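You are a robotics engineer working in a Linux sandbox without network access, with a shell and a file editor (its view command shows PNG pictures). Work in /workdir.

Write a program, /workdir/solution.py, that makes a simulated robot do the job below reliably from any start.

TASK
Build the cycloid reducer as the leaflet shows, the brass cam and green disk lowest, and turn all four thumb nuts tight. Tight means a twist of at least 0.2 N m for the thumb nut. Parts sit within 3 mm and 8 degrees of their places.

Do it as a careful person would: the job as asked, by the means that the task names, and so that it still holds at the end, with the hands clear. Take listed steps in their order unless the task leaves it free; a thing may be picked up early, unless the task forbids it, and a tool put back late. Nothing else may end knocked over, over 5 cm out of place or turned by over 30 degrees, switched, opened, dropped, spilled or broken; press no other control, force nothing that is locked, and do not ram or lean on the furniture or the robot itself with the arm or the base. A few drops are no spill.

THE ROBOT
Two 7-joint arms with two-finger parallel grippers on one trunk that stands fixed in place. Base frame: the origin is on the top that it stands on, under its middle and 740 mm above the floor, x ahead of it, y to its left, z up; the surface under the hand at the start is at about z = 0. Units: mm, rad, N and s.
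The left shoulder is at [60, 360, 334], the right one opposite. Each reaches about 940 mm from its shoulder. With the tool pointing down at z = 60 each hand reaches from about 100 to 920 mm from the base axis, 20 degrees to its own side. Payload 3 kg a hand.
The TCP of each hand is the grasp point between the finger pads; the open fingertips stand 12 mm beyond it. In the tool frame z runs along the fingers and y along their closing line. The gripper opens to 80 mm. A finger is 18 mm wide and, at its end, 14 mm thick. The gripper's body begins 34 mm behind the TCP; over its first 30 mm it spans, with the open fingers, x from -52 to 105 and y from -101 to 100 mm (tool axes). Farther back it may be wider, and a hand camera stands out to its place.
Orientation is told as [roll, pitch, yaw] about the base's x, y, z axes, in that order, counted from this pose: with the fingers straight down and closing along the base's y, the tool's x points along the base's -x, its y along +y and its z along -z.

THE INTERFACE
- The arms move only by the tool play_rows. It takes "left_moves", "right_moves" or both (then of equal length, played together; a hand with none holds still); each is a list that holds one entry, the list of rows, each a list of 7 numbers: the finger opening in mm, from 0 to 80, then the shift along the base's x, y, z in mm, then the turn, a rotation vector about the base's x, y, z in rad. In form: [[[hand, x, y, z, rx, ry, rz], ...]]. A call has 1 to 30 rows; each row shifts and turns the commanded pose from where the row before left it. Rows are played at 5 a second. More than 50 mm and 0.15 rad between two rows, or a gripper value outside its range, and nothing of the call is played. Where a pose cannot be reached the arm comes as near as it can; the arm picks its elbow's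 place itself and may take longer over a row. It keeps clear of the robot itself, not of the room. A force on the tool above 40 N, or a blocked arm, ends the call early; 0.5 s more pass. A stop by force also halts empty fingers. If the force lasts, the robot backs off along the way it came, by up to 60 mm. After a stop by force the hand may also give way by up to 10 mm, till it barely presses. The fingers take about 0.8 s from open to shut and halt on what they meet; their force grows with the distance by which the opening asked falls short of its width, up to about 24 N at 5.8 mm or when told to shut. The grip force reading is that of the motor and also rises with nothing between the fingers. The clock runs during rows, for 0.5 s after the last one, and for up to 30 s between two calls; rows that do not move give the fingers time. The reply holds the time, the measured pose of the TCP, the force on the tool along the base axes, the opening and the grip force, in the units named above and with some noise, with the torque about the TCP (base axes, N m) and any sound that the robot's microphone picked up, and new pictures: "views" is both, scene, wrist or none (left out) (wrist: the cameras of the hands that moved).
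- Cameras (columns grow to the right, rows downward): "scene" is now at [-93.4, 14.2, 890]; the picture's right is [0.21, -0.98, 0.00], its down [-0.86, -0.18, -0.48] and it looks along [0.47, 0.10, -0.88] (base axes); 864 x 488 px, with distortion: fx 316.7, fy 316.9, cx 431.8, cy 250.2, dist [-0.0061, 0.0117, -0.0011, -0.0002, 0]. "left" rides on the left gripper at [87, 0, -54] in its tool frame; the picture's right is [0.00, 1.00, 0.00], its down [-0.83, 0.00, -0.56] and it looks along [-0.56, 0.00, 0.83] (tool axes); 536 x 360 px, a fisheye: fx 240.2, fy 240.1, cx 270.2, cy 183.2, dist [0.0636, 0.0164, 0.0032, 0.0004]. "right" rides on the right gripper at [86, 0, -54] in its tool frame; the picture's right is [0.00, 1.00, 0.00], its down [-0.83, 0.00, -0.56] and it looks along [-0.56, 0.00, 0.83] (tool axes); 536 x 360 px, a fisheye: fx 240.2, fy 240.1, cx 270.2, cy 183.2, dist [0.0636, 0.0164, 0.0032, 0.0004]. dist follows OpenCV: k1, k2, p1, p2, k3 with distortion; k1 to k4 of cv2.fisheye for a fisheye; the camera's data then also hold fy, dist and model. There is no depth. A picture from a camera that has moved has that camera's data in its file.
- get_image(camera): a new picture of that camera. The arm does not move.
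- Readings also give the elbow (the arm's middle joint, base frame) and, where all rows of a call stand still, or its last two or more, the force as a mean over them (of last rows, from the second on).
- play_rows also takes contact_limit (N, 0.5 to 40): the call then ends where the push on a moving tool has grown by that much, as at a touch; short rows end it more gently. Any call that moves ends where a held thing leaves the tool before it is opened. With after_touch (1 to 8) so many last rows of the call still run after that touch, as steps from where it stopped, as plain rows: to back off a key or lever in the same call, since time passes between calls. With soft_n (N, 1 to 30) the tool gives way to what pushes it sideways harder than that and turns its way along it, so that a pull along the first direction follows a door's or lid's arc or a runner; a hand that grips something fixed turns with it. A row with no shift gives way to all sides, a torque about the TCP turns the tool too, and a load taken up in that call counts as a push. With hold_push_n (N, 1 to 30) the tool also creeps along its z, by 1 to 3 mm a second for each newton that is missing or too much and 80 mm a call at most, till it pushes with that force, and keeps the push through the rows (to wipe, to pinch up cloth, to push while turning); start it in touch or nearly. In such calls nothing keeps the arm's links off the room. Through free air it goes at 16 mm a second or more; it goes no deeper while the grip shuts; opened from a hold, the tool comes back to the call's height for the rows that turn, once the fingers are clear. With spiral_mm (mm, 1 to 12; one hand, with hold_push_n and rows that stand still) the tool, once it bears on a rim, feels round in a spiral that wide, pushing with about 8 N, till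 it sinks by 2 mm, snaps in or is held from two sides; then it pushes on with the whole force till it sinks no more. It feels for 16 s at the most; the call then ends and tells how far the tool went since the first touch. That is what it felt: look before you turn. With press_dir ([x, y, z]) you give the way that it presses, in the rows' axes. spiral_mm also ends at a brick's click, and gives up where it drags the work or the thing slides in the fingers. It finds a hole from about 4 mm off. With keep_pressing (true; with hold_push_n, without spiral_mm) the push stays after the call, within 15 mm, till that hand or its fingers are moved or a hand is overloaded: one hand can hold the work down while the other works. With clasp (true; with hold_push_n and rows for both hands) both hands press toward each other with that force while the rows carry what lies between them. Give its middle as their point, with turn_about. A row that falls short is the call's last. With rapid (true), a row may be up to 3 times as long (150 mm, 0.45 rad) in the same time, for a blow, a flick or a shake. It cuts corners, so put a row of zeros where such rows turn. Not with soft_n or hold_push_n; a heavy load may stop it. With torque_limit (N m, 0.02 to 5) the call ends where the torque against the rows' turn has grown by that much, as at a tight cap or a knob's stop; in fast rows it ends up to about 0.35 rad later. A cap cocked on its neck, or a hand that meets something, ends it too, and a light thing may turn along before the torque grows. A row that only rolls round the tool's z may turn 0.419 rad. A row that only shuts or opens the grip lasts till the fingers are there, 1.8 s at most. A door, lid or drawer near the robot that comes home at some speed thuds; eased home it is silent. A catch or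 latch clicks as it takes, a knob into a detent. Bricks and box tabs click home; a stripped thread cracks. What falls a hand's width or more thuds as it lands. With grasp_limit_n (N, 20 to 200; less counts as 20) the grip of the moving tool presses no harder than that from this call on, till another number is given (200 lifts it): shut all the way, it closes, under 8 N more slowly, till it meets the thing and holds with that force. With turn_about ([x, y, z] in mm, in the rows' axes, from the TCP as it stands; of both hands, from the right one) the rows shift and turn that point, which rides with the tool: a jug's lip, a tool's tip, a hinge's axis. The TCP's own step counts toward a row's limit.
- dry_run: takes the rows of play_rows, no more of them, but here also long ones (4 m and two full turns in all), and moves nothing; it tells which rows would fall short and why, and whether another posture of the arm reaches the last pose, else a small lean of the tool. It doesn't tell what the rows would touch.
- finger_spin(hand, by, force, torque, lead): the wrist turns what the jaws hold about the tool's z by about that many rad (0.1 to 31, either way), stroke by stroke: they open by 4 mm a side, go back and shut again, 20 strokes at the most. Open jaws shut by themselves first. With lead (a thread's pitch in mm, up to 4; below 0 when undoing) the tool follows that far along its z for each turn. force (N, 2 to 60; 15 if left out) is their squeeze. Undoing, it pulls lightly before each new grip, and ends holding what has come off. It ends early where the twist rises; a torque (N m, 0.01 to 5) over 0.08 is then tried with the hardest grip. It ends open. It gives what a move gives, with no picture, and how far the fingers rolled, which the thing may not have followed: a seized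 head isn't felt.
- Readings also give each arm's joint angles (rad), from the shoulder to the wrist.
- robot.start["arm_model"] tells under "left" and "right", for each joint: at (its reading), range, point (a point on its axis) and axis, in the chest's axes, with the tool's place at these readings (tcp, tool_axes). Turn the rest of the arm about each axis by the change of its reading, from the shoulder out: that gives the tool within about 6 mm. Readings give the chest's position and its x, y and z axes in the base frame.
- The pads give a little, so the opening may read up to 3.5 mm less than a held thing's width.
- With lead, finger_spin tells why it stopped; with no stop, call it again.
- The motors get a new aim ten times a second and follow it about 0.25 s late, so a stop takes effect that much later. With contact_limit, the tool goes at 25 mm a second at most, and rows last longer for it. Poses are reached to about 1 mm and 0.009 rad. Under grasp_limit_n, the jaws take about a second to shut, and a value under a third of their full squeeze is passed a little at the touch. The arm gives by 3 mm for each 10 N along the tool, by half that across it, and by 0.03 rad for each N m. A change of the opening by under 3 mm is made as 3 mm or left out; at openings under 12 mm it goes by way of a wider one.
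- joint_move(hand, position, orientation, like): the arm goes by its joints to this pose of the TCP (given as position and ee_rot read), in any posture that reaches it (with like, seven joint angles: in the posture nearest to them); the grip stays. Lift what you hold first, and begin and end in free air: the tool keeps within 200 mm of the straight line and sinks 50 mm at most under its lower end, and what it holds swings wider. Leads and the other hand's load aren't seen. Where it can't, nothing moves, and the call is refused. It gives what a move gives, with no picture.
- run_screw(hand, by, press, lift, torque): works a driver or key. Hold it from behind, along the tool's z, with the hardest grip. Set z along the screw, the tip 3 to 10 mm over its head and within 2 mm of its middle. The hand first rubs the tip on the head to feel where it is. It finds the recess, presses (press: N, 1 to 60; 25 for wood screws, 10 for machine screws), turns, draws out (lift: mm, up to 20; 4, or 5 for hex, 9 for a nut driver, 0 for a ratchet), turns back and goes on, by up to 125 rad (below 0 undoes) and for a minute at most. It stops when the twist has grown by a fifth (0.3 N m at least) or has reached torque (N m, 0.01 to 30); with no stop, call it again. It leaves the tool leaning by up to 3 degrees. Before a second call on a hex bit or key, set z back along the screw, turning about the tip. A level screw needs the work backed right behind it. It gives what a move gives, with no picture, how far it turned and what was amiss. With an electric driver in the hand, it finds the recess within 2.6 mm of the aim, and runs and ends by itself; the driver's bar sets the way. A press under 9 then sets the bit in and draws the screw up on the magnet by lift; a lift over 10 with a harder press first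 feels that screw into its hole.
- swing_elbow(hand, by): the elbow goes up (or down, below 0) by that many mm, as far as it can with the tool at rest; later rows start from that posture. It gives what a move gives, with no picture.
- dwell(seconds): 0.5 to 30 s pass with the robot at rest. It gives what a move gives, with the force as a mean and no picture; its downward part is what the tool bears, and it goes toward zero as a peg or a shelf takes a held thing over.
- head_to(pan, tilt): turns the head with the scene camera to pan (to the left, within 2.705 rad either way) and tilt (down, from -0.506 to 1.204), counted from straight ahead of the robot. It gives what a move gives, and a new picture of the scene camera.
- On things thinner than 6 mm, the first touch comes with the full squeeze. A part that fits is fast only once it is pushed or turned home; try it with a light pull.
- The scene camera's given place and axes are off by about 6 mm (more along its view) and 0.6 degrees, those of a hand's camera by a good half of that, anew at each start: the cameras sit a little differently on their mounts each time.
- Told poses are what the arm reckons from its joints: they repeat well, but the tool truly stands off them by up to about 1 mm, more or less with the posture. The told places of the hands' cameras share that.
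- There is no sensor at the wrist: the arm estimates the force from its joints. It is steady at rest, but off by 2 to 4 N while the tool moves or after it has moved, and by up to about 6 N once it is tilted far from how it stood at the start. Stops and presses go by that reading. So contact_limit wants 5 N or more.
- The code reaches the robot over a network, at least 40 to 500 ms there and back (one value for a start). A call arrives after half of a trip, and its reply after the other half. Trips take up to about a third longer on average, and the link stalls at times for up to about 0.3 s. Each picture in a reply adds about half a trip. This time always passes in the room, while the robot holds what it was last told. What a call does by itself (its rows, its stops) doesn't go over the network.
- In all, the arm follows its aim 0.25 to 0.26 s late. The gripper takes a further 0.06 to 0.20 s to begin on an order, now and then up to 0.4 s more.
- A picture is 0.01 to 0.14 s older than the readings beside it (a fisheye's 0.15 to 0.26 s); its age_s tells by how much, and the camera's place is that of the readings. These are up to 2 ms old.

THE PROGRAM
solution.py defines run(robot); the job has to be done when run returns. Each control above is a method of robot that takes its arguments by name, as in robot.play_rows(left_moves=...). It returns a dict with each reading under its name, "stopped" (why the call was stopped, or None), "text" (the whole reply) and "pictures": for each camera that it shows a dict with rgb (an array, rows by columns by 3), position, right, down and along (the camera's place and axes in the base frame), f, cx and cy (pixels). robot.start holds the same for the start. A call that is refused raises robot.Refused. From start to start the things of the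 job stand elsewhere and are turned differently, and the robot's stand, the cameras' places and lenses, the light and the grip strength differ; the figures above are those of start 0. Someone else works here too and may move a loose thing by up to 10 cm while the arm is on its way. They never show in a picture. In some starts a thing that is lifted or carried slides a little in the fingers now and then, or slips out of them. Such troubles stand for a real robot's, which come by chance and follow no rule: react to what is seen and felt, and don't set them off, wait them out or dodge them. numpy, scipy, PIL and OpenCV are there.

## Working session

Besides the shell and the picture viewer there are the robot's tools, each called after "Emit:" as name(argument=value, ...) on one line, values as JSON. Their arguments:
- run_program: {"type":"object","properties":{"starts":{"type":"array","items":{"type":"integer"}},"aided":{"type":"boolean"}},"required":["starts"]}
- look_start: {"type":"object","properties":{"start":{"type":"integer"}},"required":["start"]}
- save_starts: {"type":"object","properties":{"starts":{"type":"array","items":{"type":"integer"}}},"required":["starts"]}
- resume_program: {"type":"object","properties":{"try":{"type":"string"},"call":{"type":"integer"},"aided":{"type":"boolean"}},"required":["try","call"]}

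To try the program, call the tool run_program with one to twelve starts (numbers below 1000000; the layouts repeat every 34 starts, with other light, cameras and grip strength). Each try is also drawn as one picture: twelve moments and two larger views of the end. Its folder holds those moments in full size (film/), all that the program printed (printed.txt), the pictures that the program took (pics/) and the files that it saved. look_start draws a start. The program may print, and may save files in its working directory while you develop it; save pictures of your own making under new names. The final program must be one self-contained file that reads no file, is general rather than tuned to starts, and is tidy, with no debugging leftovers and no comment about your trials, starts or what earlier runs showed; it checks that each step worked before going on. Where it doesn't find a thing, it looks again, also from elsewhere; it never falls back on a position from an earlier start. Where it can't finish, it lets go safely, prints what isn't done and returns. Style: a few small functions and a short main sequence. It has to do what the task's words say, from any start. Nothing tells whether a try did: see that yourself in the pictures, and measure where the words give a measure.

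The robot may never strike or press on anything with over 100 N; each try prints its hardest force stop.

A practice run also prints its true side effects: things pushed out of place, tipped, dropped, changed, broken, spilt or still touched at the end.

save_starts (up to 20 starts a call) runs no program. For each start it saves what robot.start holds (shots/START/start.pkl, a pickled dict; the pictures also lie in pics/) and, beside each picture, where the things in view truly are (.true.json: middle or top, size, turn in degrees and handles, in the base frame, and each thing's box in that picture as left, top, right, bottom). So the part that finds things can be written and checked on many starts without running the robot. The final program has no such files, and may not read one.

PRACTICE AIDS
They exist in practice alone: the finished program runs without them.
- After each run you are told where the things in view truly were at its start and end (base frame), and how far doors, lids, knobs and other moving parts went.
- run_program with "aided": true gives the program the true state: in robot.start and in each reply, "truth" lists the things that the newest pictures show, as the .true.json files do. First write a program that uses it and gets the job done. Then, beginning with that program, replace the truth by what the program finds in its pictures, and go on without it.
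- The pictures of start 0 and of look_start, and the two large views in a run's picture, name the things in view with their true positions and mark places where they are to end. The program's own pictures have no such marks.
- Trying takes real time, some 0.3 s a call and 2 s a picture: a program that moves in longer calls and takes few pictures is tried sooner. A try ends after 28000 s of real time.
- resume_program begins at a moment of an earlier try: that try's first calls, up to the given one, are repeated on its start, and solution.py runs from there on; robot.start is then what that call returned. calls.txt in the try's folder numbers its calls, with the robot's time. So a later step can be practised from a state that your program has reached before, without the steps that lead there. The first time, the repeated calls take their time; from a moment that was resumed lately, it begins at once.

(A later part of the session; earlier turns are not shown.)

```bash
cd /workdir/dev; cat p1_model.py p2_vision.py
```

```text
"""Builds the cycloid reducer of the leaflet with two arms. Lengths are in mm, poses are 4 x 4 matrices."""
from collections import Counter, namedtuple
from contextlib import suppress
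from copy import copy
from functools import cached_property, lru_cache
from itertools import product

import cv2
import numpy as np
from numpy import cos, pi, sin
from numpy.linalg import inv, norm
from scipy.ndimage import label, maximum_filter
from scipy.optimize import least_squares
from scipy.spatial import cKDTree
from scipy.spatial.transform import Rotation


class Failed(Exception):
    """A step did not work out, but may at another go."""


class Stuck(Exception):
    """The job can't be finished."""


# ---------------------------------------------------------------- poses

def pose(x=0.0, y=0.0, z=0.0, yaw=0.0, pitch=0.0, roll=0.0):
    T = np.eye(4)
    T[:3, :3] = Rotation.from_euler("xyz", (roll, pitch, yaw)).as_matrix()
    T[:3, 3] = x, y, z
    return T


def motion(step):
    """The pose that shifts by step[:3] and turns by the rotation vector step[3:]."""
    T = np.eye(4)
    T[:3, :3] = Rotation.from_rotvec(step[3:]).as_matrix()
    T[:3, 3] = step[:3]
    return T


def step_of(T):
    return np.r_[T[:3, 3], Rotation.from_matrix(T[:3, :3]).as_rotvec()]


def step_between(A, B):
    """Shift and turn from pose A to pose B, along the robot's axes."""
    return np.r_[B[:3, 3] - A[:3, 3], Rotation.from_matrix(B[:3, :3] @ A[:3, :3].T).as_rotvec()]


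def apply(T, points):
    return points @ T[:3, :3].T + T[:3, 3]


def raised(T, height):
    return pose(z=height) @ T


def yaw_of(T):
    return np.arctan2(T[1, 0], T[0, 0])


def apart(A, B):
    """Distance of two poses as seen from above."""
    return norm(A[:2, 3] - B[:2, 3])


def unit(vector):
    return vector / norm(vector)


def wrap(angle, period=2 * pi):
    return (angle + period / 2) % period - period / 2


def grid(*axes):
    return np.stack(np.meshgrid(*axes, indexing="ij"), -1).reshape(-1, len(axes))


DOWN = np.diag([-1.0, 1.0, -1.0, 1.0])  # the tool's axes with the fingers straight down


# ---------------------------------------------------------------- shapes
# A plane figure is a function of (x, y): the distance to its outline, below zero inside.

def disc(radius, x0=0.0):
    return lambda x, y: np.hypot(x - x0, y) - radius


def slab(half_x, half_y, corner=0.0, x0=0.0):
    def figure(x, y):
        a, b = abs(x - x0) - half_x + corner, abs(y) - half_y + corner
        return np.hypot(np.maximum(a, 0), np.maximum(b, 0)) + np.minimum(np.maximum(a, b), 0) - corner
    return figure


def around(count, figure, phase=0.0):
    """The figure repeated count times round the origin."""
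    def repeated(x, y):
        radius, angle = np.hypot(x, y), wrap(np.arctan2(y, x) - phase, 2 * pi / count)
        return figure(radius * cos(angle), radius * sin(angle))
    return repeated


def lobes(mean, *heights, count, phase=0.0):
    def figure(x, y):
        angle = count * (np.arctan2(y, x) - phase)
        return np.hypot(x, y) - mean - sum(h * cos((k + 1) * angle) for k, h in enumerate(heights))
    return figure


def union(*figures):
    return lambda x, y: np.minimum.reduce([f(x, y) for f in figures])


def cut(figure, *holes):
    return lambda x, y: np.maximum(figure(x, y), -union(*holes)(x, y))


def keyed(radius, flat, x0=0.0, side=1):
    """A circle with a flat on its +x (side 1) or -x (side -1) side."""
    return lambda x, y: np.maximum(np.hypot(x - x0, y) - radius, side * (x - x0) - flat)


@lru_cache(None)
def outline(figure, radius):
    """Points about 1 mm apart on the figure's outline, their normals and the index of each one's successor."""
    line = np.arange(-radius - 1, radius + 1, 0.25)
    inside = (figure(line[None], line[:, None]) < 0).astype(np.uint8)
    loops = [line[c[::4, 0]] for c in cv2.findContours(inside, cv2.RETR_LIST, cv2.CHAIN_APPROX_NONE)[0]]
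    starts = np.cumsum([0] + [len(loop) for loop in loops])
    successor = np.concatenate([np.roll(np.arange(a, b), -1) for a, b in zip(starts, starts[1:])])
    xy = np.vstack(loops)
    for _ in range(3):
        value = figure(*xy.T)
        slope = np.stack([figure(*(xy + d).T) - figure(*(xy - d).T) for d in np.eye(2) * 0.01], 1) / 0.02
        xy = xy - slope * (value / np.maximum((slope ** 2).sum(1), 0.25))[:, None]
    return xy, slope / np.maximum(norm(slope, axis=1, keepdims=True), 1e-6), successor


Layer = namedtuple("Layer", "figure bottom top upper_chamfer lower_chamfer", defaults=(0, 0))


class Shape:
    """A stack of layers that looks the same after a turn by `period` (0: after any turn)."""

    def __init__(self, radius, period, *layers, face=0):
        self.radius, self.period, self.layers = radius, period, [Layer(*layer) for layer in layers]
        self.height, self.face, self.turn = max(layer.top for layer in self.layers), self.layers[face], np.eye(4)

    def hides(self, points, eye):
        """Which of the points cannot be seen from the eye through this shape."""
        distance = norm(eye - points, axis=1)
        rays = (eye - points) / distance[:, None]
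        rise = np.where(abs(rays[:, 2]) < 1e-6, 1e-6, rays[:, 2])
        hidden = np.zeros(len(points), bool)
        for figure, z0, z1, upper, lower in self.layers:
            a, b = np.sort([np.clip((z - points[:, 2]) / rise, 0, distance) for z in (z0 + 0.1, z1 - 0.1)], 0)
            along = a[:, None] + np.minimum(b - a, 100 + z1 - z0)[:, None] * np.linspace(0, 1, 12)
            x, y, z = (points[:, k, None] + along * rays[:, k, None] for k in range(3))
            inset = np.maximum(np.maximum(upper - z1 + z, lower - z + z0), 0)
            hidden |= (a != b) & ((figure(x, y) + inset).min(1) < -0.15)
        return hidden

    def edges(self, eye):
        """Points and tangents of the edges that face the eye."""
        points, tangents = [], []
        for figure, z0, z1, upper, lower in self.layers:
            xy, normal, successor = outline(figure, self.radius)
            wall, over, under = ((eye[:2] - xy) * normal).sum(1), eye[2] - z1, z0 - eye[2]
            tall = wall * (z1 - z0) > 1.2e-2 * (((eye[:2] - xy) ** 2).sum(1) + over ** 2)
            rings = [(upper, z1, (wall < 0) | tall | (upper > 0) if over > 0 else wall + over * (upper > 0) > 0),
                     (lower, z0, (under > 0) | (wall + under * (lower > 0) > 0))]
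            rings += [(0, z1 - upper, (wall + over > 0) & ((wall < 0) | tall))] * bool(upper)
            rings += [(0, z0 + lower, wall > 0)] * bool(lower)
            for inset, z, seen in rings:
                points.append(np.c_[xy - inset * normal, 0 * wall + z][seen])
                tangents.append(np.c_[-normal[:, 1], normal[:, 0], 0 * wall][seen])
            for corner in xy[(wall > 0) != (wall[successor] > 0)]:
                points.append(grid(corner[:1], corner[1:], np.arange(z0 + 2, z1 - 1.5)))
                tangents.append(np.tile([0.0, 0.0, 1.0], (len(points[-1]), 1)))
        return np.vstack(points), np.vstack(tangents)

    @cached_property
    def surface(self):
        """Points a few mm apart on the walls and top faces."""
        points = []
        for figure, z0, z1, _, _ in self.layers:
            rim = outline(figure, self.radius)[0][::2 + self.radius // 50]
            face = grid(*[np.arange(-self.radius, self.radius, 7.0)] * 2)
            face = face[figure(*face.T) < 0]
            points += [np.c_[rim, np.full(len(rim), z)] for z in np.linspace(z1, z0, 2 + int(z1 - z0) // 12)]
            points.append(np.c_[face, np.full(len(face), z1)])
        return np.vstack(points)

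    @cached_property
    def core(self):
        """Points just inside the outline of the face, at half its height."""
        rim, normal, _ = outline(self.face.figure, self.radius)
        return np.c_[rim - 2 * normal, np.full(len(rim), (self.face.bottom + self.face.top) / 2)]

    def turns(self, step):
        """Angles about a step apart that cover all the ways in which the shape can look."""
        return np.linspace(-self.period / 2, self.period / 2, int(self.period / step) + 1, endpoint=False)

    def equivalents(self, T):
        """The poses in which the shape looks as it does at T."""
        count = round(2 * pi / self.period) if self.period else 32
        return [T @ pose(yaw=2 * pi * k / count) for k in range(count)]


class Tipped(Shape):
    """A shape that is tipped over into the pose `turn`; its layers tell roughly how it looks from above."""

    def __init__(self, shape, turn, radius, period, *layers):
        super().__init__(radius, period, *layers)
        self.shape, self.turn, self.surface = shape, turn, apply(turn, shape.surface)
        self.height = self.surface[:, 2].max()

    def hides(self, points, eye):
        return self.shape.hides(apply(inv(self.turn), points), apply(inv(self.turn), eye))

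    def edges(self, eye):
        points, tangents = self.shape.edges(apply(inv(self.turn), eye))
        return apply(self.turn, points), tangents @ self.turn[:3, :3].T


PLATE_TOP, RING_RADIUS, POST_RADIUS, THROW, LAYER = 78.0, 56.0, 80.6, 3.0, 9.0
LOBE = 2 * pi / 7


def cam_shape(flat_side):
    """A cam; its x axis points from the bore to its middle."""
    return Shape(15, 2 * pi, (cut(disc(14.7), keyed(5.25, 3.5, -THROW, flat_side)), 0, LAYER))


def disk_shape(lobe_phase):
    """A lobed disk; its x axis points at one of the seven holes."""
    rim = lobes(46.3, 2.9, -0.2, count=7, phase=lobe_phase)
    return Shape(50, LOBE, (cut(rim, disc(15.2), around(7, disc(9.3, 29))), 0, LAYER))


def rack_pegs(x, y):
    return np.hypot(abs(abs(x) - 49.6) - 24.8, abs(y) - 25.8) - 3


BASE = Shape(100, pi / 2,
             (slab(69.3, 69.3, 12), 70, PLATE_TOP),
             (around(8, disc(3.9, RING_RADIUS)), PLATE_TOP, 100.5, 1.5),
             (around(4, disc(6.4, POST_RADIUS), pi / 4), PLATE_TOP, 102.3),
             (around(4, disc(2.85, POST_RADIUS), pi / 4), 102.3, 123.5))
SHAFT = Shape(6, 2 * pi, (lambda x, y: keyed(4.95, 3.1)(y, x), PLATE_TOP, 94.5, 1.1))  # its flat faces +y
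ROLLER = Shape(9, 0, (cut(disc(9), disc(4.25)), 0, 22, 1.05, 1.05))

SHAPES = {
    "roller": ROLLER,
    "lying roller": Tipped(ROLLER, pose(-11, 0, 9, pitch=pi / 2), 14, pi, (slab(11, 9.5), 0, 12)),
    "brass cam": cam_shape(-1),
    "green disk": disk_shape(LOBE / 2),
    "steel cam": cam_shape(1),
    "yellow disk": disk_shape(0),
    "flange": Shape(37, LOBE, (around(7, disc(5.95, 29)), 0, 16.5, 0, 1.5), (disc(36.9), 16.5, 22, 0.7),
                    (disc(19.9), 22, 49.5, 2), face=1),
    "bearing": Shape(26, 0, (cut(disc(25.7), disc(20.35)), 0, 12, 1.35)),
    "cover": Shape(90, pi / 2, (cut(union(disc(35.65), around(4, slab(64.25, 8.8, 8.8)),
                                          around(4, slab(88.8, 8.8, 8.8), pi / 4)),
                                    disc(26.5), around(4, disc(3.5, POST_RADIUS), pi / 4)), 0, 7.7)),
    "nut": Shape(13, pi / 5, (cut(lobes(12.35, 0.45, count=10), disc(3.3)), 0, 12)),
    "rack": Shape(112, pi, (slab(98.7, 49.5), 0, 6), (rack_pegs, 6, 14)),
    "leaflet": Tipped(Shape(212, pi, (slab(148.5, 210), -1, 0)), pose(pitch=-pi / 3) @ pose(148.5), 212, 0.8,
                      (slab(4, 210, 0, 4), 0, 6), (slab(150, 210, 0, 150), 0, 257)),
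    "base": Shape(100, pi, (slab(62, 84), 0, 8), (slab(52, 55), 8, 70), *BASE.layers, *SHAFT.layers),
    "mast": Shape(95, 0, (disc(48), 0, 46), (disc(33), 46, 85), (slab(81, 25, 5, -9), 85, 102), (disc(21, -3), 102, 400)),
    "arm": Shape(160, 0, (slab(95, 98, 20, -60), 0, 20), (disc(72), 0, 55), (disc(62), 55, 400)),
    "leeway": Shape(92, 0, (cut(disc(90), disc(70)), 0, 400)),  # the robot lets no hand come nearer to an arm's foot
}

# Hue (degrees), saturation and brightness (the table's is 110), each from and to.
WHITE, GREY = (0, 360, 0, 0.28, 80, 999), (0, 360, 0, 0.35, 0, 999)
YELLOW, TABLE = (31, 62, 0.22, 1, 55, 999), (8, 33, 0.25, 0.62, 30, 999)
PAINTS = {
    "roller": WHITE, "lying roller": WHITE, "leaflet": WHITE, "brass cam": YELLOW, "yellow disk": YELLOW,
    "steel cam": (0, 360, 0, 0.22, 55, 999), "green disk": (110, 170, 0.25, 1, 30, 999),
    "flange": (195, 240, 0.4, 1, 20, 999), "bearing": (0, 360, 0, 0.3, 0, 999), "cover": (-15, 12, 0.45, 1, 60, 999),
    "nut": (0, 360, 0, 0.28, 0, 85), "rack": (0, 360, 0, 0.2, 80, 999),
}


class Thing:
    """Something of a known kind at a pose."""

    def __init__(self, kind, T):
        self.kind, self.pose, self.shape, self.part = kind, T, SHAPES[kind], kind.replace("lying ", "")

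    @property
    def points(self):
        return apply(self.pose, self.shape.surface)

    def floor(self, T):
        """The height of the highest face of this thing that lies below the pose T."""
        x, y, z = apply(inv(self.pose), T[:3, 3])
        return max([0] + [self.pose[2, 3] + top for figure, _, top, _, _ in self.shape.layers if top < z and figure(x, y) < 0])

    def clashes(self, other):
        """Tells whether the other thing would reach into this one."""
        x, y, z = apply(inv(self.pose) @ other.pose, other.shape.core).T
        return any(((figure(x, y) < -1) & (bottom < z) & (z < top)).any() for figure, bottom, top, _, _ in self.shape.layers)


def hand_boxes(width, shut_to=80):
    """The hand as boxes (lower corner, upper corner) in the tool frame; the first four are the fingers."""
    w, v = width / 2, min(width, shut_to) / 2
    return np.array([[(-9, v, -6), (9, w + 14, 12)], [(-9, -w - 14, -6), (9, -v, 12)],
                     [(-11, v + 5, -35), (11, w + 26, -6)], [(-11, -w - 26, -35), (11, -v - 5, -6)],
                     [(-21, -103, -135), (21, 103, -34)], [(-53, -17, -82), (-21, 17, -44)],
                     [(72, -16, -84), (112, 16, -47)], [(21, -8, -100), (72, 8, -68)],
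                     [(-44, -32, -300), (44, 32, -90)]], float)


# ---------------------------------------------------------------- fitting shapes to pictures

def camera_pose(picture):
    T = np.eye(4)
    T[:3] = np.column_stack([picture[key] for key in ("right", "down", "along", "position")])
    return T


def slope_products(tones):
    """The products xx, xy and yy of the image's slopes, summed over the colours."""
    dx, dy = (cv2.Sobel(tones, cv2.CV_32F, *d, scale=0.125) for d in ((1, 0), (0, 1)))
    return cv2.merge([cv2.transform(a * b, np.ones((1, 3))) for a, b in ((dx, dx), (dx, dy), (dy, dy))])


def painted(rgb, paint):
    """Where the colours lie within the paint's range."""
    hue, saturation, brightness = cv2.split(cv2.cvtColor(np.maximum(rgb, 0), cv2.COLOR_RGB2HSV))
    return (((hue - paint[0]) % 360 <= paint[1] - paint[0]) & (paint[2] <= saturation) & (saturation <= paint[3])
            & (paint[4] <= brightness) & (brightness <= paint[5]))


class View:
    """A picture and its camera; for a hand camera also the hand, its pose and its opening."""

    def __init__(self, picture, hand=None):
        self.picture, self.hand, self.told = picture, hand, camera_pose(picture)
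        self.rgb = np.array(picture["rgb"], np.float32)
        self.rgb *= np.clip(110 / np.median(np.r_[self.rgb[painted(self.rgb, TABLE), 0], 110]), 0.6, 1.6)
        self.tones = np.sqrt(self.rgb + 8)
        self.slopes = slope_products(self.tones)
        if hand:
            self.tool, self.width = self.told @ inv(hand.told_mount), hand.width

    @property
    def pose(self):
        return self.tool @ self.hand.mount if self.hand else self.told

    def in_hand(self):
        """This view with the tool frame in place of the robot's."""
        view = copy(self)
        view.tool = np.eye(4)
        return view

    def project(self, points):
        p, k = self.picture, self.picture["dist"]
        x, y, z = np.moveaxis(apply(inv(self.pose), points), -1, 0)
        off_axis = np.hypot(x, y) + 1e-9
        if p["model"] == "fisheye":
            angle = np.arctan2(off_axis, z)
            scale = angle * np.polyval([*k[::-1], 1], angle ** 2) / off_axis
        else:
            z = np.maximum(z, 1.0)
            scale = np.polyval([k[1], k[0], 1], (off_axis / z) ** 2) / z
        return np.stack([p["f"] * x * scale + p["cx"], p["fy"] * y * scale + p["cy"]], -1)

    def shows(self, points, things=()):
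        """Which points lie in the picture, hidden neither by the hand nor by the things."""
        uv, (rows, columns) = self.project(points), self.rgb.shape[:2]
        seen = ((uv > 4) & (uv < (columns - 5, rows - 5))).all(1)
        if self.hand:
            seen &= norm(uv - (self.picture["cx"], self.picture["cy"]), axis=1) < 0.52 * columns
            eye = self.hand.mount[:3, 3]
            rays = apply(inv(self.tool), points) - eye + 1e-9
            for low, high in hand_boxes(self.width)[:5]:
                a, b = (low - 0.7 - eye) / rays, (high + 0.7 - eye) / rays
                enter = np.minimum(a, b).max(1)
                seen &= ~((enter < np.maximum(a, b).min(1)) & (enter > 0) & (enter < 1))
        for thing in things:
            near = seen & (norm(points - thing.pose[:3, 3], axis=1) < thing.shape.radius + 2.5 * thing.shape.height)
            if near.any():
                seen[near] = ~self.hidden(points[near], thing.shape, thing.pose)
        return seen

    def share(self, thing, others):
        """The share of the thing that lies open to this view."""
        return self.shows(thing.points[::1 + len(thing.shape.surface) // 60], others).mean()

    def hidden(self, points, shape, T):
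        return shape.hides(apply(inv(T), points), apply(inv(T), self.pose[:3, 3]))

    def edges(self, shape, T, others=()):
        """The shape's visible edge points and tangents, in its own frame."""
        points, tangents = shape.edges(apply(inv(T), self.pose[:3, 3]))
        seen = self.shows(apply(T, points), others) & ~self.hidden(apply(T, points), shape, T)
        return points[seen], tangents[seen]

    def normals(self, points, tangents, T):
        uv = self.project(apply(T, points))
        along = self.project(apply(T, points + 0.05 * tangents)) - uv
        return uv, along[:, ::-1] * (1, -1) / (norm(along, axis=1, keepdims=True) + 1e-9)


def sample(image, uv):
    uv = np.asarray(uv, np.float32)
    return cv2.remap(image, uv[..., 0], uv[..., 1], cv2.INTER_LINEAR)


def nearest_edges(view, uv, normal, reach):
    """For each point the offset (pixels) along its normal to the likeliest edge, and that edge's contrast."""
    offsets = np.arange(-reach - 1.5, reach + 1.6, 0.5)
    lines = uv[:, None] + offsets[:, None] * normal[:, None]
    along = (normal[:, ::-1] * (1, -1))[:, None]
    profile = sum(sample(view.tones, lines + k * along) for k in (-1, 0, 1)) / 3
    contrast = norm(profile[:, 2:] - profile[:, :-2], axis=-1)
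    before, here, after = contrast[:, :-2], contrast[:, 1:-1], contrast[:, 2:]
    merit = (here > before) * (here >= after) * np.sqrt(here) * np.exp(-0.5 * (offsets[2:-2] / reach) ** 2)
    best = np.arange(len(uv)), merit.argmax(1)
    a, b, c = before[best], here[best], after[best]
    return offsets[2:-2][best[1]] + 0.25 * (a - c) / np.minimum(a - 2 * b + c, -1e-6), b * (merit[best] > 0)


def edge_terms(view, points, tangents, T, reach):
    """Normal equations for the step of T that lays the edges on the picture's, and which edges match already."""
    if len(points) == 0:
        return np.zeros((6, 6)), np.zeros(6), np.zeros(0, bool)
    uv, normal = view.normals(points, tangents, T)
    offset, contrast = nearest_edges(view, uv, normal, reach)
    slope = np.stack([((view.project(apply(T, points + d)) - uv) * normal).sum(1) for d in np.eye(3) * 0.01], 1) / 0.01
    jacobian = np.c_[slope, np.cross(points, slope)]
    weight = np.clip(contrast - 0.2, 0, 1) / (1 + (offset / (0.4 * reach)) ** 2) ** 2
    return jacobian.T @ (jacobian * weight[:, None]), jacobian.T @ (weight * offset), \
        (abs(offset) < 0.9) & (contrast > 0.3)


def fit(shape, guess, views, spread, others=(), reaches=(4, 3, 2, 1.5, 1.5)):
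    """The pose near guess (within spread: three shifts, three turns) that fits the views, and the matching share."""
    T, stiffness = guess, 1 / np.square(spread)
    for reach in reaches:
        terms = [edge_terms(view, *view.edges(shape, T, others), T, reach) for view in views]
        pull = sum(t[1] for t in terms) - stiffness * step_of(inv(guess) @ T)
        T = T @ motion(np.linalg.solve(sum(t[0] for t in terms) + np.diag(stiffness), pull))
    matches = np.concatenate([t[2] for t in terms])
    return T, matches.sum() / max(len(matches), 25)


def edge_support(view, points, tangents, poses, blur):
    """For each of the poses, how strongly the picture shows edges where these would lie (0 to 1)."""
    if len(points) == 0:
        return np.zeros(len(poses))
    tensor = cv2.GaussianBlur(view.slopes, (0, 0), blur)
    thin = 1 + len(points) // 400
    points, tangents, poses = points[::thin], tangents[::thin], np.asarray(poses)
    uv, ahead = (view.project(p @ poses[:, :3, :3].transpose(0, 2, 1) + poses[:, None, :3, 3])
                 for p in (points, points + 0.05 * tangents))
    tx, ty = np.moveaxis(ahead - uv, -1, 0)
    xx, xy, yy = np.moveaxis(sample(tensor, uv), -1, 0)
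    across = (xx * ty * ty - 2 * xy * tx * ty + yy * tx * tx) / (tx * tx + ty * ty + 1e-12)
    return ((2 * across - xx - yy) / (xx + yy + 0.15)).mean(1)


def best_pose(shape, poses, views, others=(), blur=1.0):
    """Of poses that lie close together, the one whose edges the views support most."""
    middle = poses[len(poses) // 2]
    support = sum(edge_support(view, *view.edges(shape, middle, others), poses, blur) for view in views)
    return poses[int(np.argmax(support))]


def best_of(shape, poses, views, others=()):
    """Of poses in which different edges show, the one whose edges the views support most."""
    def support(T, view):
        points, tangents = view.edges(shape, T, others)
        return edge_support(view, points, tangents, [T], 0.8)[0] * len(points)
    return max(poses, key=lambda T: sum(support(T, view) for view in views))


def nearby(T, shift, shift_step, turn=0.0, turn_step=1.0):
    """Poses round T: shifted along its x and y, turned about its z."""
    shifts, turns = (np.linspace(-a, a, 2 * int(round(a / b)) + 1) for a, b in ((shift, shift_step), (turn, turn_step)))
    return [T @ pose(x, y, 0, yaw) for x, y, yaw in grid(shifts, shifts, turns)]


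def pad_edges(width):
    """Points and tangents of the finger pads' clear edges, in the tool frame."""
    corners = np.array([(8.9, 0.5, 10.3), (8.9, 9.2, 10.3), (8.9, 9.4, -4.7), (8.9, 8.2, -4.9), (-8.9, 8.4, -4.7),
                        (-8.9, 0.3, -4.6)]) + (0, width / 2, 0)
    shares = np.linspace(0.15, 0.85, 12)[:, None]
    sides = [(corners[k] * (1, s, 1), corners[k + 1] * (1, s, 1)) for k in (0, 1, 3, 4) for s in (1, -1)]
    return (np.vstack([a + shares * (b - a) for a, b in sides]),
            np.vstack([np.tile((b - a) / norm(b - a), (len(shares), 1)) for a, b in sides]))


# ---------------------------------------------------------------- finding things on the table

class Chart:
    """Pictures laid on level planes over the table, the nearest one counting most."""

    def __init__(self, views, things, cell):
        self.views, self.things, self.cell, self.planes = views, things, cell, {}
        eyes = np.array([view.pose[:2, 3] for view in views])
        corners = np.clip([eyes.min(0) - 500, eyes.max(0) + 500], (-30, -900), (850, 900)).T
        self.xs, self.ys = (a + cell * np.arange((b - a) / cell // 5 * 5) for a, b in corners)

    def plane(self, z):
        """The colours at this height, and the edges there as cosine and sine of their doubled direction."""
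        if z not in self.planes:
            xs, ys, size = self.xs[2::5], self.ys[2::5], (len(self.ys), len(self.xs))
            points, total = grid(xs, ys, [z]), np.full((*size[::-1], 6), 1e-9, np.float32)
            for view in self.views:
                distance = norm(points - view.pose[:3, 3], axis=1)
                weight = (distance < 2.1 * view.pose[2, 3]) * (300 / np.maximum(distance, 250)) ** 4
                weight[weight > 0] *= view.shows(points[weight > 0], self.things)
                weight = cv2.GaussianBlur(np.float32(weight).reshape(len(xs), -1), (3, 3), 0.5) ** 2 / (weight.max() + 1e-9)
                tones = sample(view.tones, cv2.resize(np.float32(view.project(points)).reshape(len(xs), -1, 2), size))
                yy, xy, xx = cv2.split(cv2.GaussianBlur(slope_products(tones), (0, 0), 0.8))
                layers = cv2.merge([tones, (xx - yy) / (xx + yy + 0.08), 2 * xy / (xx + yy + 0.08), np.ones_like(xx)])
                total += cv2.resize(weight, size)[..., None] * layers
            total /= total[..., 5:]
            self.planes[z] = total[..., :3] ** 2 - 8, total[..., 3], total[..., 4]
        return self.planes[z]

    def likely(self, shape, paint, floor=0):
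        """Scores and poses at which the outline and the paint of the shape's face show, the likeliest first."""
        (colours, cosines, sines), figure = self.plane(round((floor + shape.face.top) / 3) * 3), shape.face.figure
        inside, half, scores = np.float32(painted(colours, paint)), int(shape.radius / self.cell) + 2, []
        offsets, yaws = self.cell * grid(*[np.arange(-half, half + 1)] * 2), shape.turns(3 / shape.radius)
        for yaw in yaws:
            turn = pose(yaw=yaw)[:2, :2]
            xy, normal = (part @ turn.T for part in outline(figure, shape.radius)[:2])
            kernels = np.zeros((3, 2 * half + 1, 2 * half + 1), np.float32)
            np.add.at(kernels[:2], (slice(None), *(np.round(xy / self.cell).astype(int) + half).T),
                      np.array([normal[:, 0] ** 2 - normal[:, 1] ** 2, 2 * normal.prod(1)]) / len(xy))
            kernels[2].flat = unit(figure(*(offsets @ turn).T) < -1) ** 2
            a, b, share = (cv2.filter2D(image, -1, kernel, borderType=cv2.BORDER_CONSTANT)
                           for image, kernel in zip((cosines, sines, inside), kernels))
            scores.append((a + b) * share)
        score, turns = np.max(scores, 0), np.argmax(scores, 0)
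        peaks = sorted(np.argwhere((score == maximum_filter(score, 9)) & (score > 0.2)), key=lambda at: -score[tuple(at)])
        return [(score[i, j], pose(self.xs[i], self.ys[j], 0, yaws[turns[i, j]])) for i, j in peaks]

    def table_edges(self):
        """The x of the table's far edge and the y of its right edge."""
        patches = label(cv2.blur(np.float32(painted(self.plane(6)[0], TABLE)), (7, 7)) > 0.8)[0]
        i, j = np.nonzero(patches == 1 + np.bincount(patches.ravel())[1:].argmax())
        return self.xs[i.max()] + 3 * self.cell, self.ys[j.min()] - 3 * self.cell


def level(shape):
    """How far a guess of a pose on the table may be off."""
    return 5, 5, 0.05, 0.001, 0.001, 0.1 if shape.period else 0.001


def best_views(views, thing, others, count=3):
    """The nearest views that show most of the thing."""
    merit = [view.share(thing, others) / norm(view.pose[:3, 3] - thing.pose[:3, 3]) for view in views]
    return [views[k] for k in np.argsort(merit)[::-1][:count] if merit[k] >= 0.5 * max(merit)]
```

```bash
cd /workdir/dev; cat p3_hand.py p4_plan.py
```

```text
# ---------------------------------------------------------------- moving

def rows_along(poses, width, pace):
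    """Rows that lead through the poses, each at most pace mm long."""
    rows = []
    for A, B in zip(poses, poses[1:]):
        step = step_between(A, B)
        count = int(max(1, np.ceil(norm(step[:3]) / pace), np.ceil(norm(step[3:]) / 0.14)))
        rows += [[float(width), *(step / count).tolist()]] * count
    return rows


class Hand:
    """One arm with its gripper and camera. `goal` is its commanded pose, `load` what it holds, in the tool frame."""

    def __init__(self, robot, side):
        self.robot, self.side, self.reading, self.aim = robot, side, robot.start, 80.0
        self.load, self.load_views = None, []
        self.model = robot.start["arm_model"][side]
        self.model_tool = pose(*np.add(self.model["tcp"], robot.start["chest position"]))
        self.model_tool[:3, :3] = np.transpose(self.model["tool_axes"])
        self.told_mount = inv(self.model_tool) @ camera_pose(robot.start["pictures"][side])
        self.mount, self.goal = self.told_mount.copy(), self.tool
        self.axis_points = np.add(self.model["point"], robot.start["chest position"])
        self.shoulder = self.axis_points[0, :2]
        self.easy_twist = -np.mean(self.model["range"][6]) * round(np.dot(self.model["axis"][6], self.model_tool[:3, 2]))
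        self.home = pose(500, self.shoulder[1], 560) @ DOWN

    @property
    def tool(self):
        return pose(*self.read("position"), *self.read("ee_rot")[::-1]) @ DOWN

    @property
    def width(self):
        return self.read("gripper_width")

    def read(self, name):
        return self.reading[f"{self.side}_{name}"]

    def play(self, rows, **options):
        """Plays the rows; tells why they were stopped, if they were."""
        for first in range(0, len(rows), 30):
            self.reading = self.robot.play_rows(**{f"{self.side}_moves": [rows[first:first + 30]]}, **options)
            stopped = self.reading["stopped"]
            if self.load and (self.width < 5 or "left the tool" in (stopped or "")):
                self.goal, self.load = self.tool, None
                raise Failed("the part slipped out of the fingers")
            if stopped:
                return stopped
        return None

    def rest(self, count):
        return [[float(self.aim), 0, 0, 0, 0, 0, 0]] * count

    def move(self, *poses, pace=40.0):
        """Moves through the poses in free air."""
        stopped = self.play(rows_along([self.goal, *poses], self.aim, pace) + self.rest(1))
        error = step_between(poses[-1], self.tool)
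        if stopped or norm(error[:3]) > 5 or norm(error[3:]) > 0.05:
            self.goal = self.tool
            raise Failed(f"the {self.side} hand did not get to its place")
        self.goal = poses[-1]

    def feel_to(self, goal, pace, force):
        """Moves straight to the goal, or until it touches something; tells whether it got there."""
        line = unit(step_between(self.goal, goal)[:3])
        stopped = self.play(rows_along([self.goal, goal], self.aim, pace) + self.rest(1), contact_limit=force)
        error = step_between(goal, self.tool)[:3]
        if "row's line" in (stopped or ""):
            self.goal = pose(*line * (line @ error)) @ goal
        else:
            self.goal = self.tool if stopped or norm(error) > 5 else goal
        return norm(error) < 2.5

    def press_in(self, force):
        """Pushes down and feels round for the hole."""
        self.play(self.rest(2), hold_push_n=force, spiral_mm=2, press_dir=[0, 0, -1])
        self.goal = self.tool

    def grip(self, width):
        self.aim = width
        self.play(self.rest(4))

    def spin(self, angle, torque):
        """Screws on what is between the fingers; tells whether the twist rose to the torque."""
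        self.reading = self.robot.finger_spin(hand=self.side, by=angle, force=15, torque=torque, lead=NUT_PITCH)
        self.goal, self.aim = self.tool, self.width
        return "torque" in (self.reading["stopped"] or "")

    def look(self):
        self.play(self.rest(2), views="wrist")
        return View(self.reading["pictures"][self.side], self)

    def reaches(self, poses):
        """Asks the robot whether the arm could follow these poses."""
        poses = [self.goal, *poses[::-1][::1 + len(poses) // 28][::-1]]
        rows = [[float(self.aim), *step_between(A, B).tolist()] for A, B in zip(poses, poses[1:])]
        return "fall short" not in self.robot.dry_run(**{f"{self.side}_moves": [rows]})["text"]

    def tool_at(self, joints):
        T = np.eye(4)
        for angle, point, axis in zip(joints - self.model["at"], self.axis_points, self.model["axis"]):
            T = T @ motion(np.r_[point, np.multiply(angle, axis)]) @ pose(*-point)
        return T @ self.model_tool

    def straighten(self):
        """Brings an elbow that has wandered sideways back over the line from shoulder to wrist."""
        joints, tool = np.array(self.read("joint angles")), self.tool
        if abs(joints[2]) > 0.25:
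            upright = least_squares(lambda q: np.r_[step_between(self.tool_at(q), tool) / (300, 300, 300, 1, 1, 1), q[2]], joints).x
            with suppress(self.robot.Refused):
                self.reading = self.robot.joint_move(hand=self.side, position=list(self.read("position")),
                                                     orientation=list(self.read("ee_rot")), like=upright.tolist())
                self.goal = self.tool


def calibrate(hand, views, base):
    """Finds how the camera truly sits on the hand from its pads and views of the base; gives the base's pose."""
    shifts = [pose(*shift) for shift in grid(*[np.linspace(-10, 10, 17)] * 3)]
    support = sum(edge_support(v, *pad_edges(v.width), v.tool @ shifts, 1.5) for v in views[:2])
    hand.mount = inv(shifts[int(np.argmax(support))]) @ hand.mount
    sightings = []
    for view in views:
        base = best_pose(BASE, nearby(base, 12, 2, 0.09, 0.03), [view], blur=2)
        found, match = fit(BASE, base, [view], (5, 5, 5, 0.03, 0.03, 0.05), reaches=(7, 6, 5, 4, 3, 2, 1.5, 1.5))
        if match > 0.6:
            sightings.append((view.tool, inv(view.pose) @ found))
    if len(sightings) < 2:
        raise Failed("the base is not seen clearly")
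    for reach in (5, 3, 2, 2):
        terms = [edge_terms(v, *pad_edges(v.width), v.tool, reach) for v in views]
        stiffness = np.mean([t[0] for t in terms], 0) + 0.01 * np.eye(6)
        by_pads = np.linalg.solve(stiffness, np.mean([t[1] for t in terms], 0))

        def errors(x):
            mount, placed = inv(motion(x[:6])) @ hand.mount, base @ pose(*x[6:])
            steps = [step_of(inv(placed) @ tool @ mount @ seen) for tool, seen in sightings]
            return np.r_[np.ravel(steps / np.array([0.4, 0.4, 0.4, 0.0015, 0.0015, 0.001])),
                         np.linalg.cholesky(stiffness).T @ (x[:6] - by_pads)]

        x = least_squares(errors, np.zeros(10), loss="soft_l1", x_scale="jac").x
        hand.mount, base = inv(motion(x[:6])) @ hand.mount, base @ pose(*x[6:])
    return base


# ---------------------------------------------------------------- keeping clear

def polar(hand, tool):
    """A tool pose as radius, bearing and height about the arm's foot, the wrist's twist and the lean."""
    x, y = tool[:2, 3] - hand.shoulder
    bearing = np.arctan2(y, x)
    R = np.array([[cos(bearing), sin(bearing), 0], [-sin(bearing), cos(bearing), 0], [0, 0, 1]]) @ (tool @ DOWN)[:3, :3]
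    twist = np.arctan2(R[1, 0] - R[0, 1], R[0, 0] + R[1, 1]) - hand.easy_twist
    lean = np.array([-R[1, 2], R[0, 2]]) / np.sinc(np.arccos(min(R[2, 2], 1)) / pi)
    return np.array([np.hypot(x, y), bearing, tool[2, 3], wrap(twist), *lean])


def from_polar(hand, radius, bearing, z, twist, lean_x=0.0, lean_y=0.0):
    return (pose(*hand.shoulder, yaw=bearing) @ motion(np.array([radius, 0, z, lean_x, lean_y, 0]))
            @ pose(yaw=twist + hand.easy_twist) @ DOWN)


def arm_line(hand, tool):
    """Points along the arm from the top of the hand to the elbow, and how far the wrist is from the shoulder."""
    shoulder, top = np.array([*hand.shoulder, 334]), tool[:3, 3] - 207 * tool[:3, 2]
    inward = (shoulder - top) * (1, 1, 0)
    wrist = top + 88 * unit(inward - (inward @ tool[:3, 2]) * tool[:3, 2])
    stretch, ahead = norm(wrist - shoulder), unit(wrist - shoulder)
    along = np.clip((327 ** 2 - 393 ** 2 + stretch ** 2) / (2 * stretch), -327, 327)
    elbow = shoulder + along * ahead + np.sqrt(327 ** 2 - along ** 2) * unit((0, 0, 1) - ahead[2] * ahead)
    return np.vstack([top, np.linspace(wrist, elbow, 6)]), stretch


def above(hand, tool, height, back=0):
    """The pose so much higher and back along the tool; also farther out where the elbow would else fold too far."""
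    tool, outward = raised(tool, height) @ pose(z=-back), pose(*2 * unit(tool[:2, 3] - hand.shoulder))
    while arm_line(hand, tool)[1] < 250:
        tool = outward @ tool
    return tool


def viewpoint(hand, target, distance, twist, lean):
    """The tool pose from which the hand's camera looks at the target point."""
    turned = from_polar(hand, 0, np.arctan2(*(target[:2] - hand.shoulder)[::-1]), 0, twist, 0, lean)
    return pose(*(target - apply(turned @ hand.mount, np.array([0, 0, distance])))) @ turned


NEAR, FAR = 25, 90  # how far back along the tool the hand stops to look on its way to a part


class Room:
    """What the arms keep clear of: things, the table, and the walls beyond it (at an x) and to its right (at a y)."""

    def __init__(self, things, walls):
        self.points, self.walls = np.vstack([thing.points for thing in things]), walls
        self.tall = cKDTree(self.points[self.points[:, 2] > 60])

    def clearance(self, hand, tool, boxes):
        """The least distance (up to 20) of the arm and of the boxes in the tool frame from anything."""
        reach = boxes[:, :, None] * tool[:3, :3]
        low, high, arm = reach.min(1).sum(-1) + tool[:3, 3], reach.max(1).sum(-1) + tool[:3, 3], arm_line(hand, tool)[0]
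        least = min(20, low[4:, 2].min(), self.tall.query(arm, distance_upper_bound=80)[0].min() - 55,
                    self.walls[0] - max(high[:, 0].max(), arm[:, 0].max() + 70),
                    min(low[:, 1].min(), arm[:, 1].min() - 70) - self.walls[1])
        local = (self.points - tool[:3, 3]) @ tool[:3, :3]
        local = local[((local > boxes[:, 0].min(0) - 20) & (local < boxes[:, 1].max(0) + 20)).all(1)][:, None]
        beyond = np.maximum(boxes[:, 0] - local, local - boxes[:, 1])
        return (norm(np.maximum(beyond, 0), axis=2) + np.minimum(beyond.max(2), 0)).min(initial=least)

    def strain(self, hand, tool, boxes, rise=0):
        """How awkward it is to come in along the tool and then down by `rise` to the pose; infinite if impossible."""
        stretches = [arm_line(hand, raised(tool, height))[1] for height in (0, rise)]
        if min(stretches) < 243 or max(stretches) > 705 or (twist := abs(polar(hand, tool)[3])) > 2.6:
            return np.inf
        room = self.clearance(hand, tool, boxes)
        for back in (0, NEAR, 55, FAR) if rise else ():
            room = room if room < 1 else min(room, self.clearance(hand, above(hand, tool, rise, back), boxes))
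        if room < 1:
            return np.inf
        sight = np.linspace(apply(above(hand, tool, rise, NEAR), hand.mount[:3, 3]), tool[:3, 3], 40)[:28]
        blind = self.tall.query(sight, distance_upper_bound=9)[0].min() < 5
        return max(0, 7 - room) + max(0, 300 - min(stretches), max(stretches) - 620) / 20 + twist / 2 + 5 * blind

    def is_free(self, hand, tool):
        """Tells whether the hand and its load have plenty of room at this pose."""
        boxes = hand_boxes(max(hand.aim, hand.width))
        if hand.load:
            boxes = np.vstack([boxes, [(hand.load.points.min(0), hand.load.points.max(0))]])
        return self.clearance(hand, tool, boxes) > 14

    def route(self, hand, goal):
        """Poses that lead round the arm's foot to the goal, higher up or farther ahead where something is in the way."""
        ways_out = [[T] + [above(hand, T, 0, back) for back in range(15, 121, 15)] for T in (hand.goal, goal)]
        doors = [next((T for T in way if self.is_free(hand, T)), way[0]) for way in ways_out]
        ends = np.array([polar(hand, T) for T in doors])
        count = int(np.max(abs(ends[1] - ends[0]) / (45, 45 / ends[:, 0].max(), 45, 0.13, 0.13, 0.13))) + 2
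        for bulge in (0, 60, 120, 200):
            way = [pose(bulge * sin(pi * k / (count - 1))) @ from_polar(hand, *place)
                   for k, place in enumerate(np.linspace(*ends, count))]
            lifts = [next((lift for lift in range(0, 300, 15) if self.is_free(hand, above(hand, T, lift))), None) for T in way]
            if None not in lifts[1:-1]:
                lifts = maximum_filter([lift or 0 for lift in lifts], 3)
                way = [doors[0], *(above(hand, T, lift) for T, lift in zip(way, lifts)), doors[1], goal]
                return [B for A, B in zip([hand.goal] + way, way) if norm(step_between(A, B)) > 1e-3] or [goal]
        return None


# ---------------------------------------------------------------- grips and seats

# Where the jaws close (in the part's frame), how they may lean, how far down the part they reach, its width there,
# their opening, and how far off their middle they begin, so that one of them drags the part out of a corner.
Grip = namedtuple("Grip", "sites pitches depth width opening drag", defaults=(0,))
KEYED = ("brass cam", "steel cam", "flange")  # round to grip, but not to seat
LEANS, MORE_LEANS = (0, 0.25, -0.25, 0.5, -0.45, 0.7, 0.9), np.arange(-0.48, 1.0, 0.12)


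def dragging(sites, depth, width):
    return [Grip(sites, MORE_LEANS, depth, width, 80, side * (36 - width / 2)) for side in (1, -1)]


def round_grips(kind, depth, width):
    sites = [pose(yaw=yaw) for yaw in np.arange(0, SHAPES[kind].period or 0.1, 0.2)]
    cramped = [pose(yaw=yaw) @ pose(shift) for yaw in (0, 0.1) for shift in (0, 3, -3, 5.5, -5.5)]
    return [Grip(sites, LEANS, depth, width, width + 13), Grip(cramped, MORE_LEANS, depth, width, width + 8),
            *dragging(cramped[:3] + cramped[5:8], depth, width)]


def wall_grips(lobe):
    """One finger in a disk's bore, the other on a lobe of its rim."""
    sites = [pose(yaw=lobe) @ pose(30.6, yaw=yaw) for yaw in (pi / 2, -pi / 2)]
    return [Grip(sites, (0,), 4, 36, 46), Grip(sites, (0.4, -0.4, 0.55, 0.7, 0.85), 7, 36.3, 46)]


# The first grip of a kind is for seating it; the others get it out of cramped places.
GRIPS = {
    "roller": round_grips("roller", 14, 18),
    "lying roller": [Grip([pose(3)], (0, 0.3, -0.3, 0.6, 0.87), 16.5, 18, 31),
                     Grip([pose(x) for x in (0, 4, -4)], MORE_LEANS, 13.5, 18, 28),
                     Grip([pose(yaw=pi / 2)], MORE_LEANS, 14, 22, 32),
                     *dragging([pose(x) for x in (0, 4, -4)], 13.5, 18), *dragging([pose(yaw=pi / 2)], 14, 22)],
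    "brass cam": round_grips("brass cam", 6.5, 30), "steel cam": round_grips("steel cam", 6.5, 30),
    "green disk": wall_grips(LOBE / 2), "yellow disk": wall_grips(0),
    "flange": round_grips("flange", 18, 40), "bearing": round_grips("bearing", 9, 52),
    "cover": [Grip([pose(51), pose(51, yaw=pi)], (0, 0.25, -0.25, 0.5), 6.5, 17, 26)],
    "nut": round_grips("nut", 9.5, 26),
}


def hold(kind, site, pitch, depth):
    """The part's pose in the tool frame when the hand takes it at the site, leaning by pitch about its closing line."""
    turned = pose(pitch=pitch) @ DOWN
    pad = apply(turned, grid(np.linspace(-9, 9, 19), [0], np.linspace(-5, 12, 18)))
    lowest = pad[:, 2].min()
    middle = pad[pad[:, 2] < lowest + depth, 0].mean()
    return inv(site @ pose(-middle, 0, SHAPES[kind].height - depth - lowest) @ turned)


# Places in the base's frame; the height above them at which a part is free, the opening that lets it go, and the
# height at which that is done, where the fingers have no room lower down.
Seat = namedtuple("Seat", "places free opening drop", defaults=(0,))
DISK_TURN = pi / 14  # the disks mesh with the rollers at this turn while the brass cam points along -y
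NUT_START, NUT_DOWN, NUT_PITCH = 116.5, 110.0, 1.0
TIGHT = 0.2  # N m
SEATS = {
    "roller": Seat([pose(yaw=k * pi / 4) @ pose(RING_RADIUS, 0, PLATE_TOP) for k in range(8)], 25, 25, 2),
    "brass cam": Seat([pose(0, -THROW, PLATE_TOP, -pi / 2)], 20, 40),
    "green disk": Seat([pose(0, -THROW, PLATE_TOP, DISK_TURN)], 25, 42, 14),
    "steel cam": Seat([pose(0, THROW, PLATE_TOP + LAYER, pi / 2)], 14, 38),
    "yellow disk": Seat([pose(0, THROW, PLATE_TOP + LAYER, DISK_TURN)], 16, 42, 6),
    "flange": Seat([pose(0, 0, 80, DISK_TURN)], 24, 52),
    "bearing": Seat([pose(0, 0, 102)], 31, 62),
    "cover": Seat([pose(0, 0, 102.5)], 29, 26),
    "nut": Seat([pose(yaw=(k + 0.5) * pi / 2) @ pose(POST_RADIUS, 0, NUT_START) for k in range(4)], 11, 38),
}
ORDER = [part for part, seat in SEATS.items() for _ in seat.places]
```

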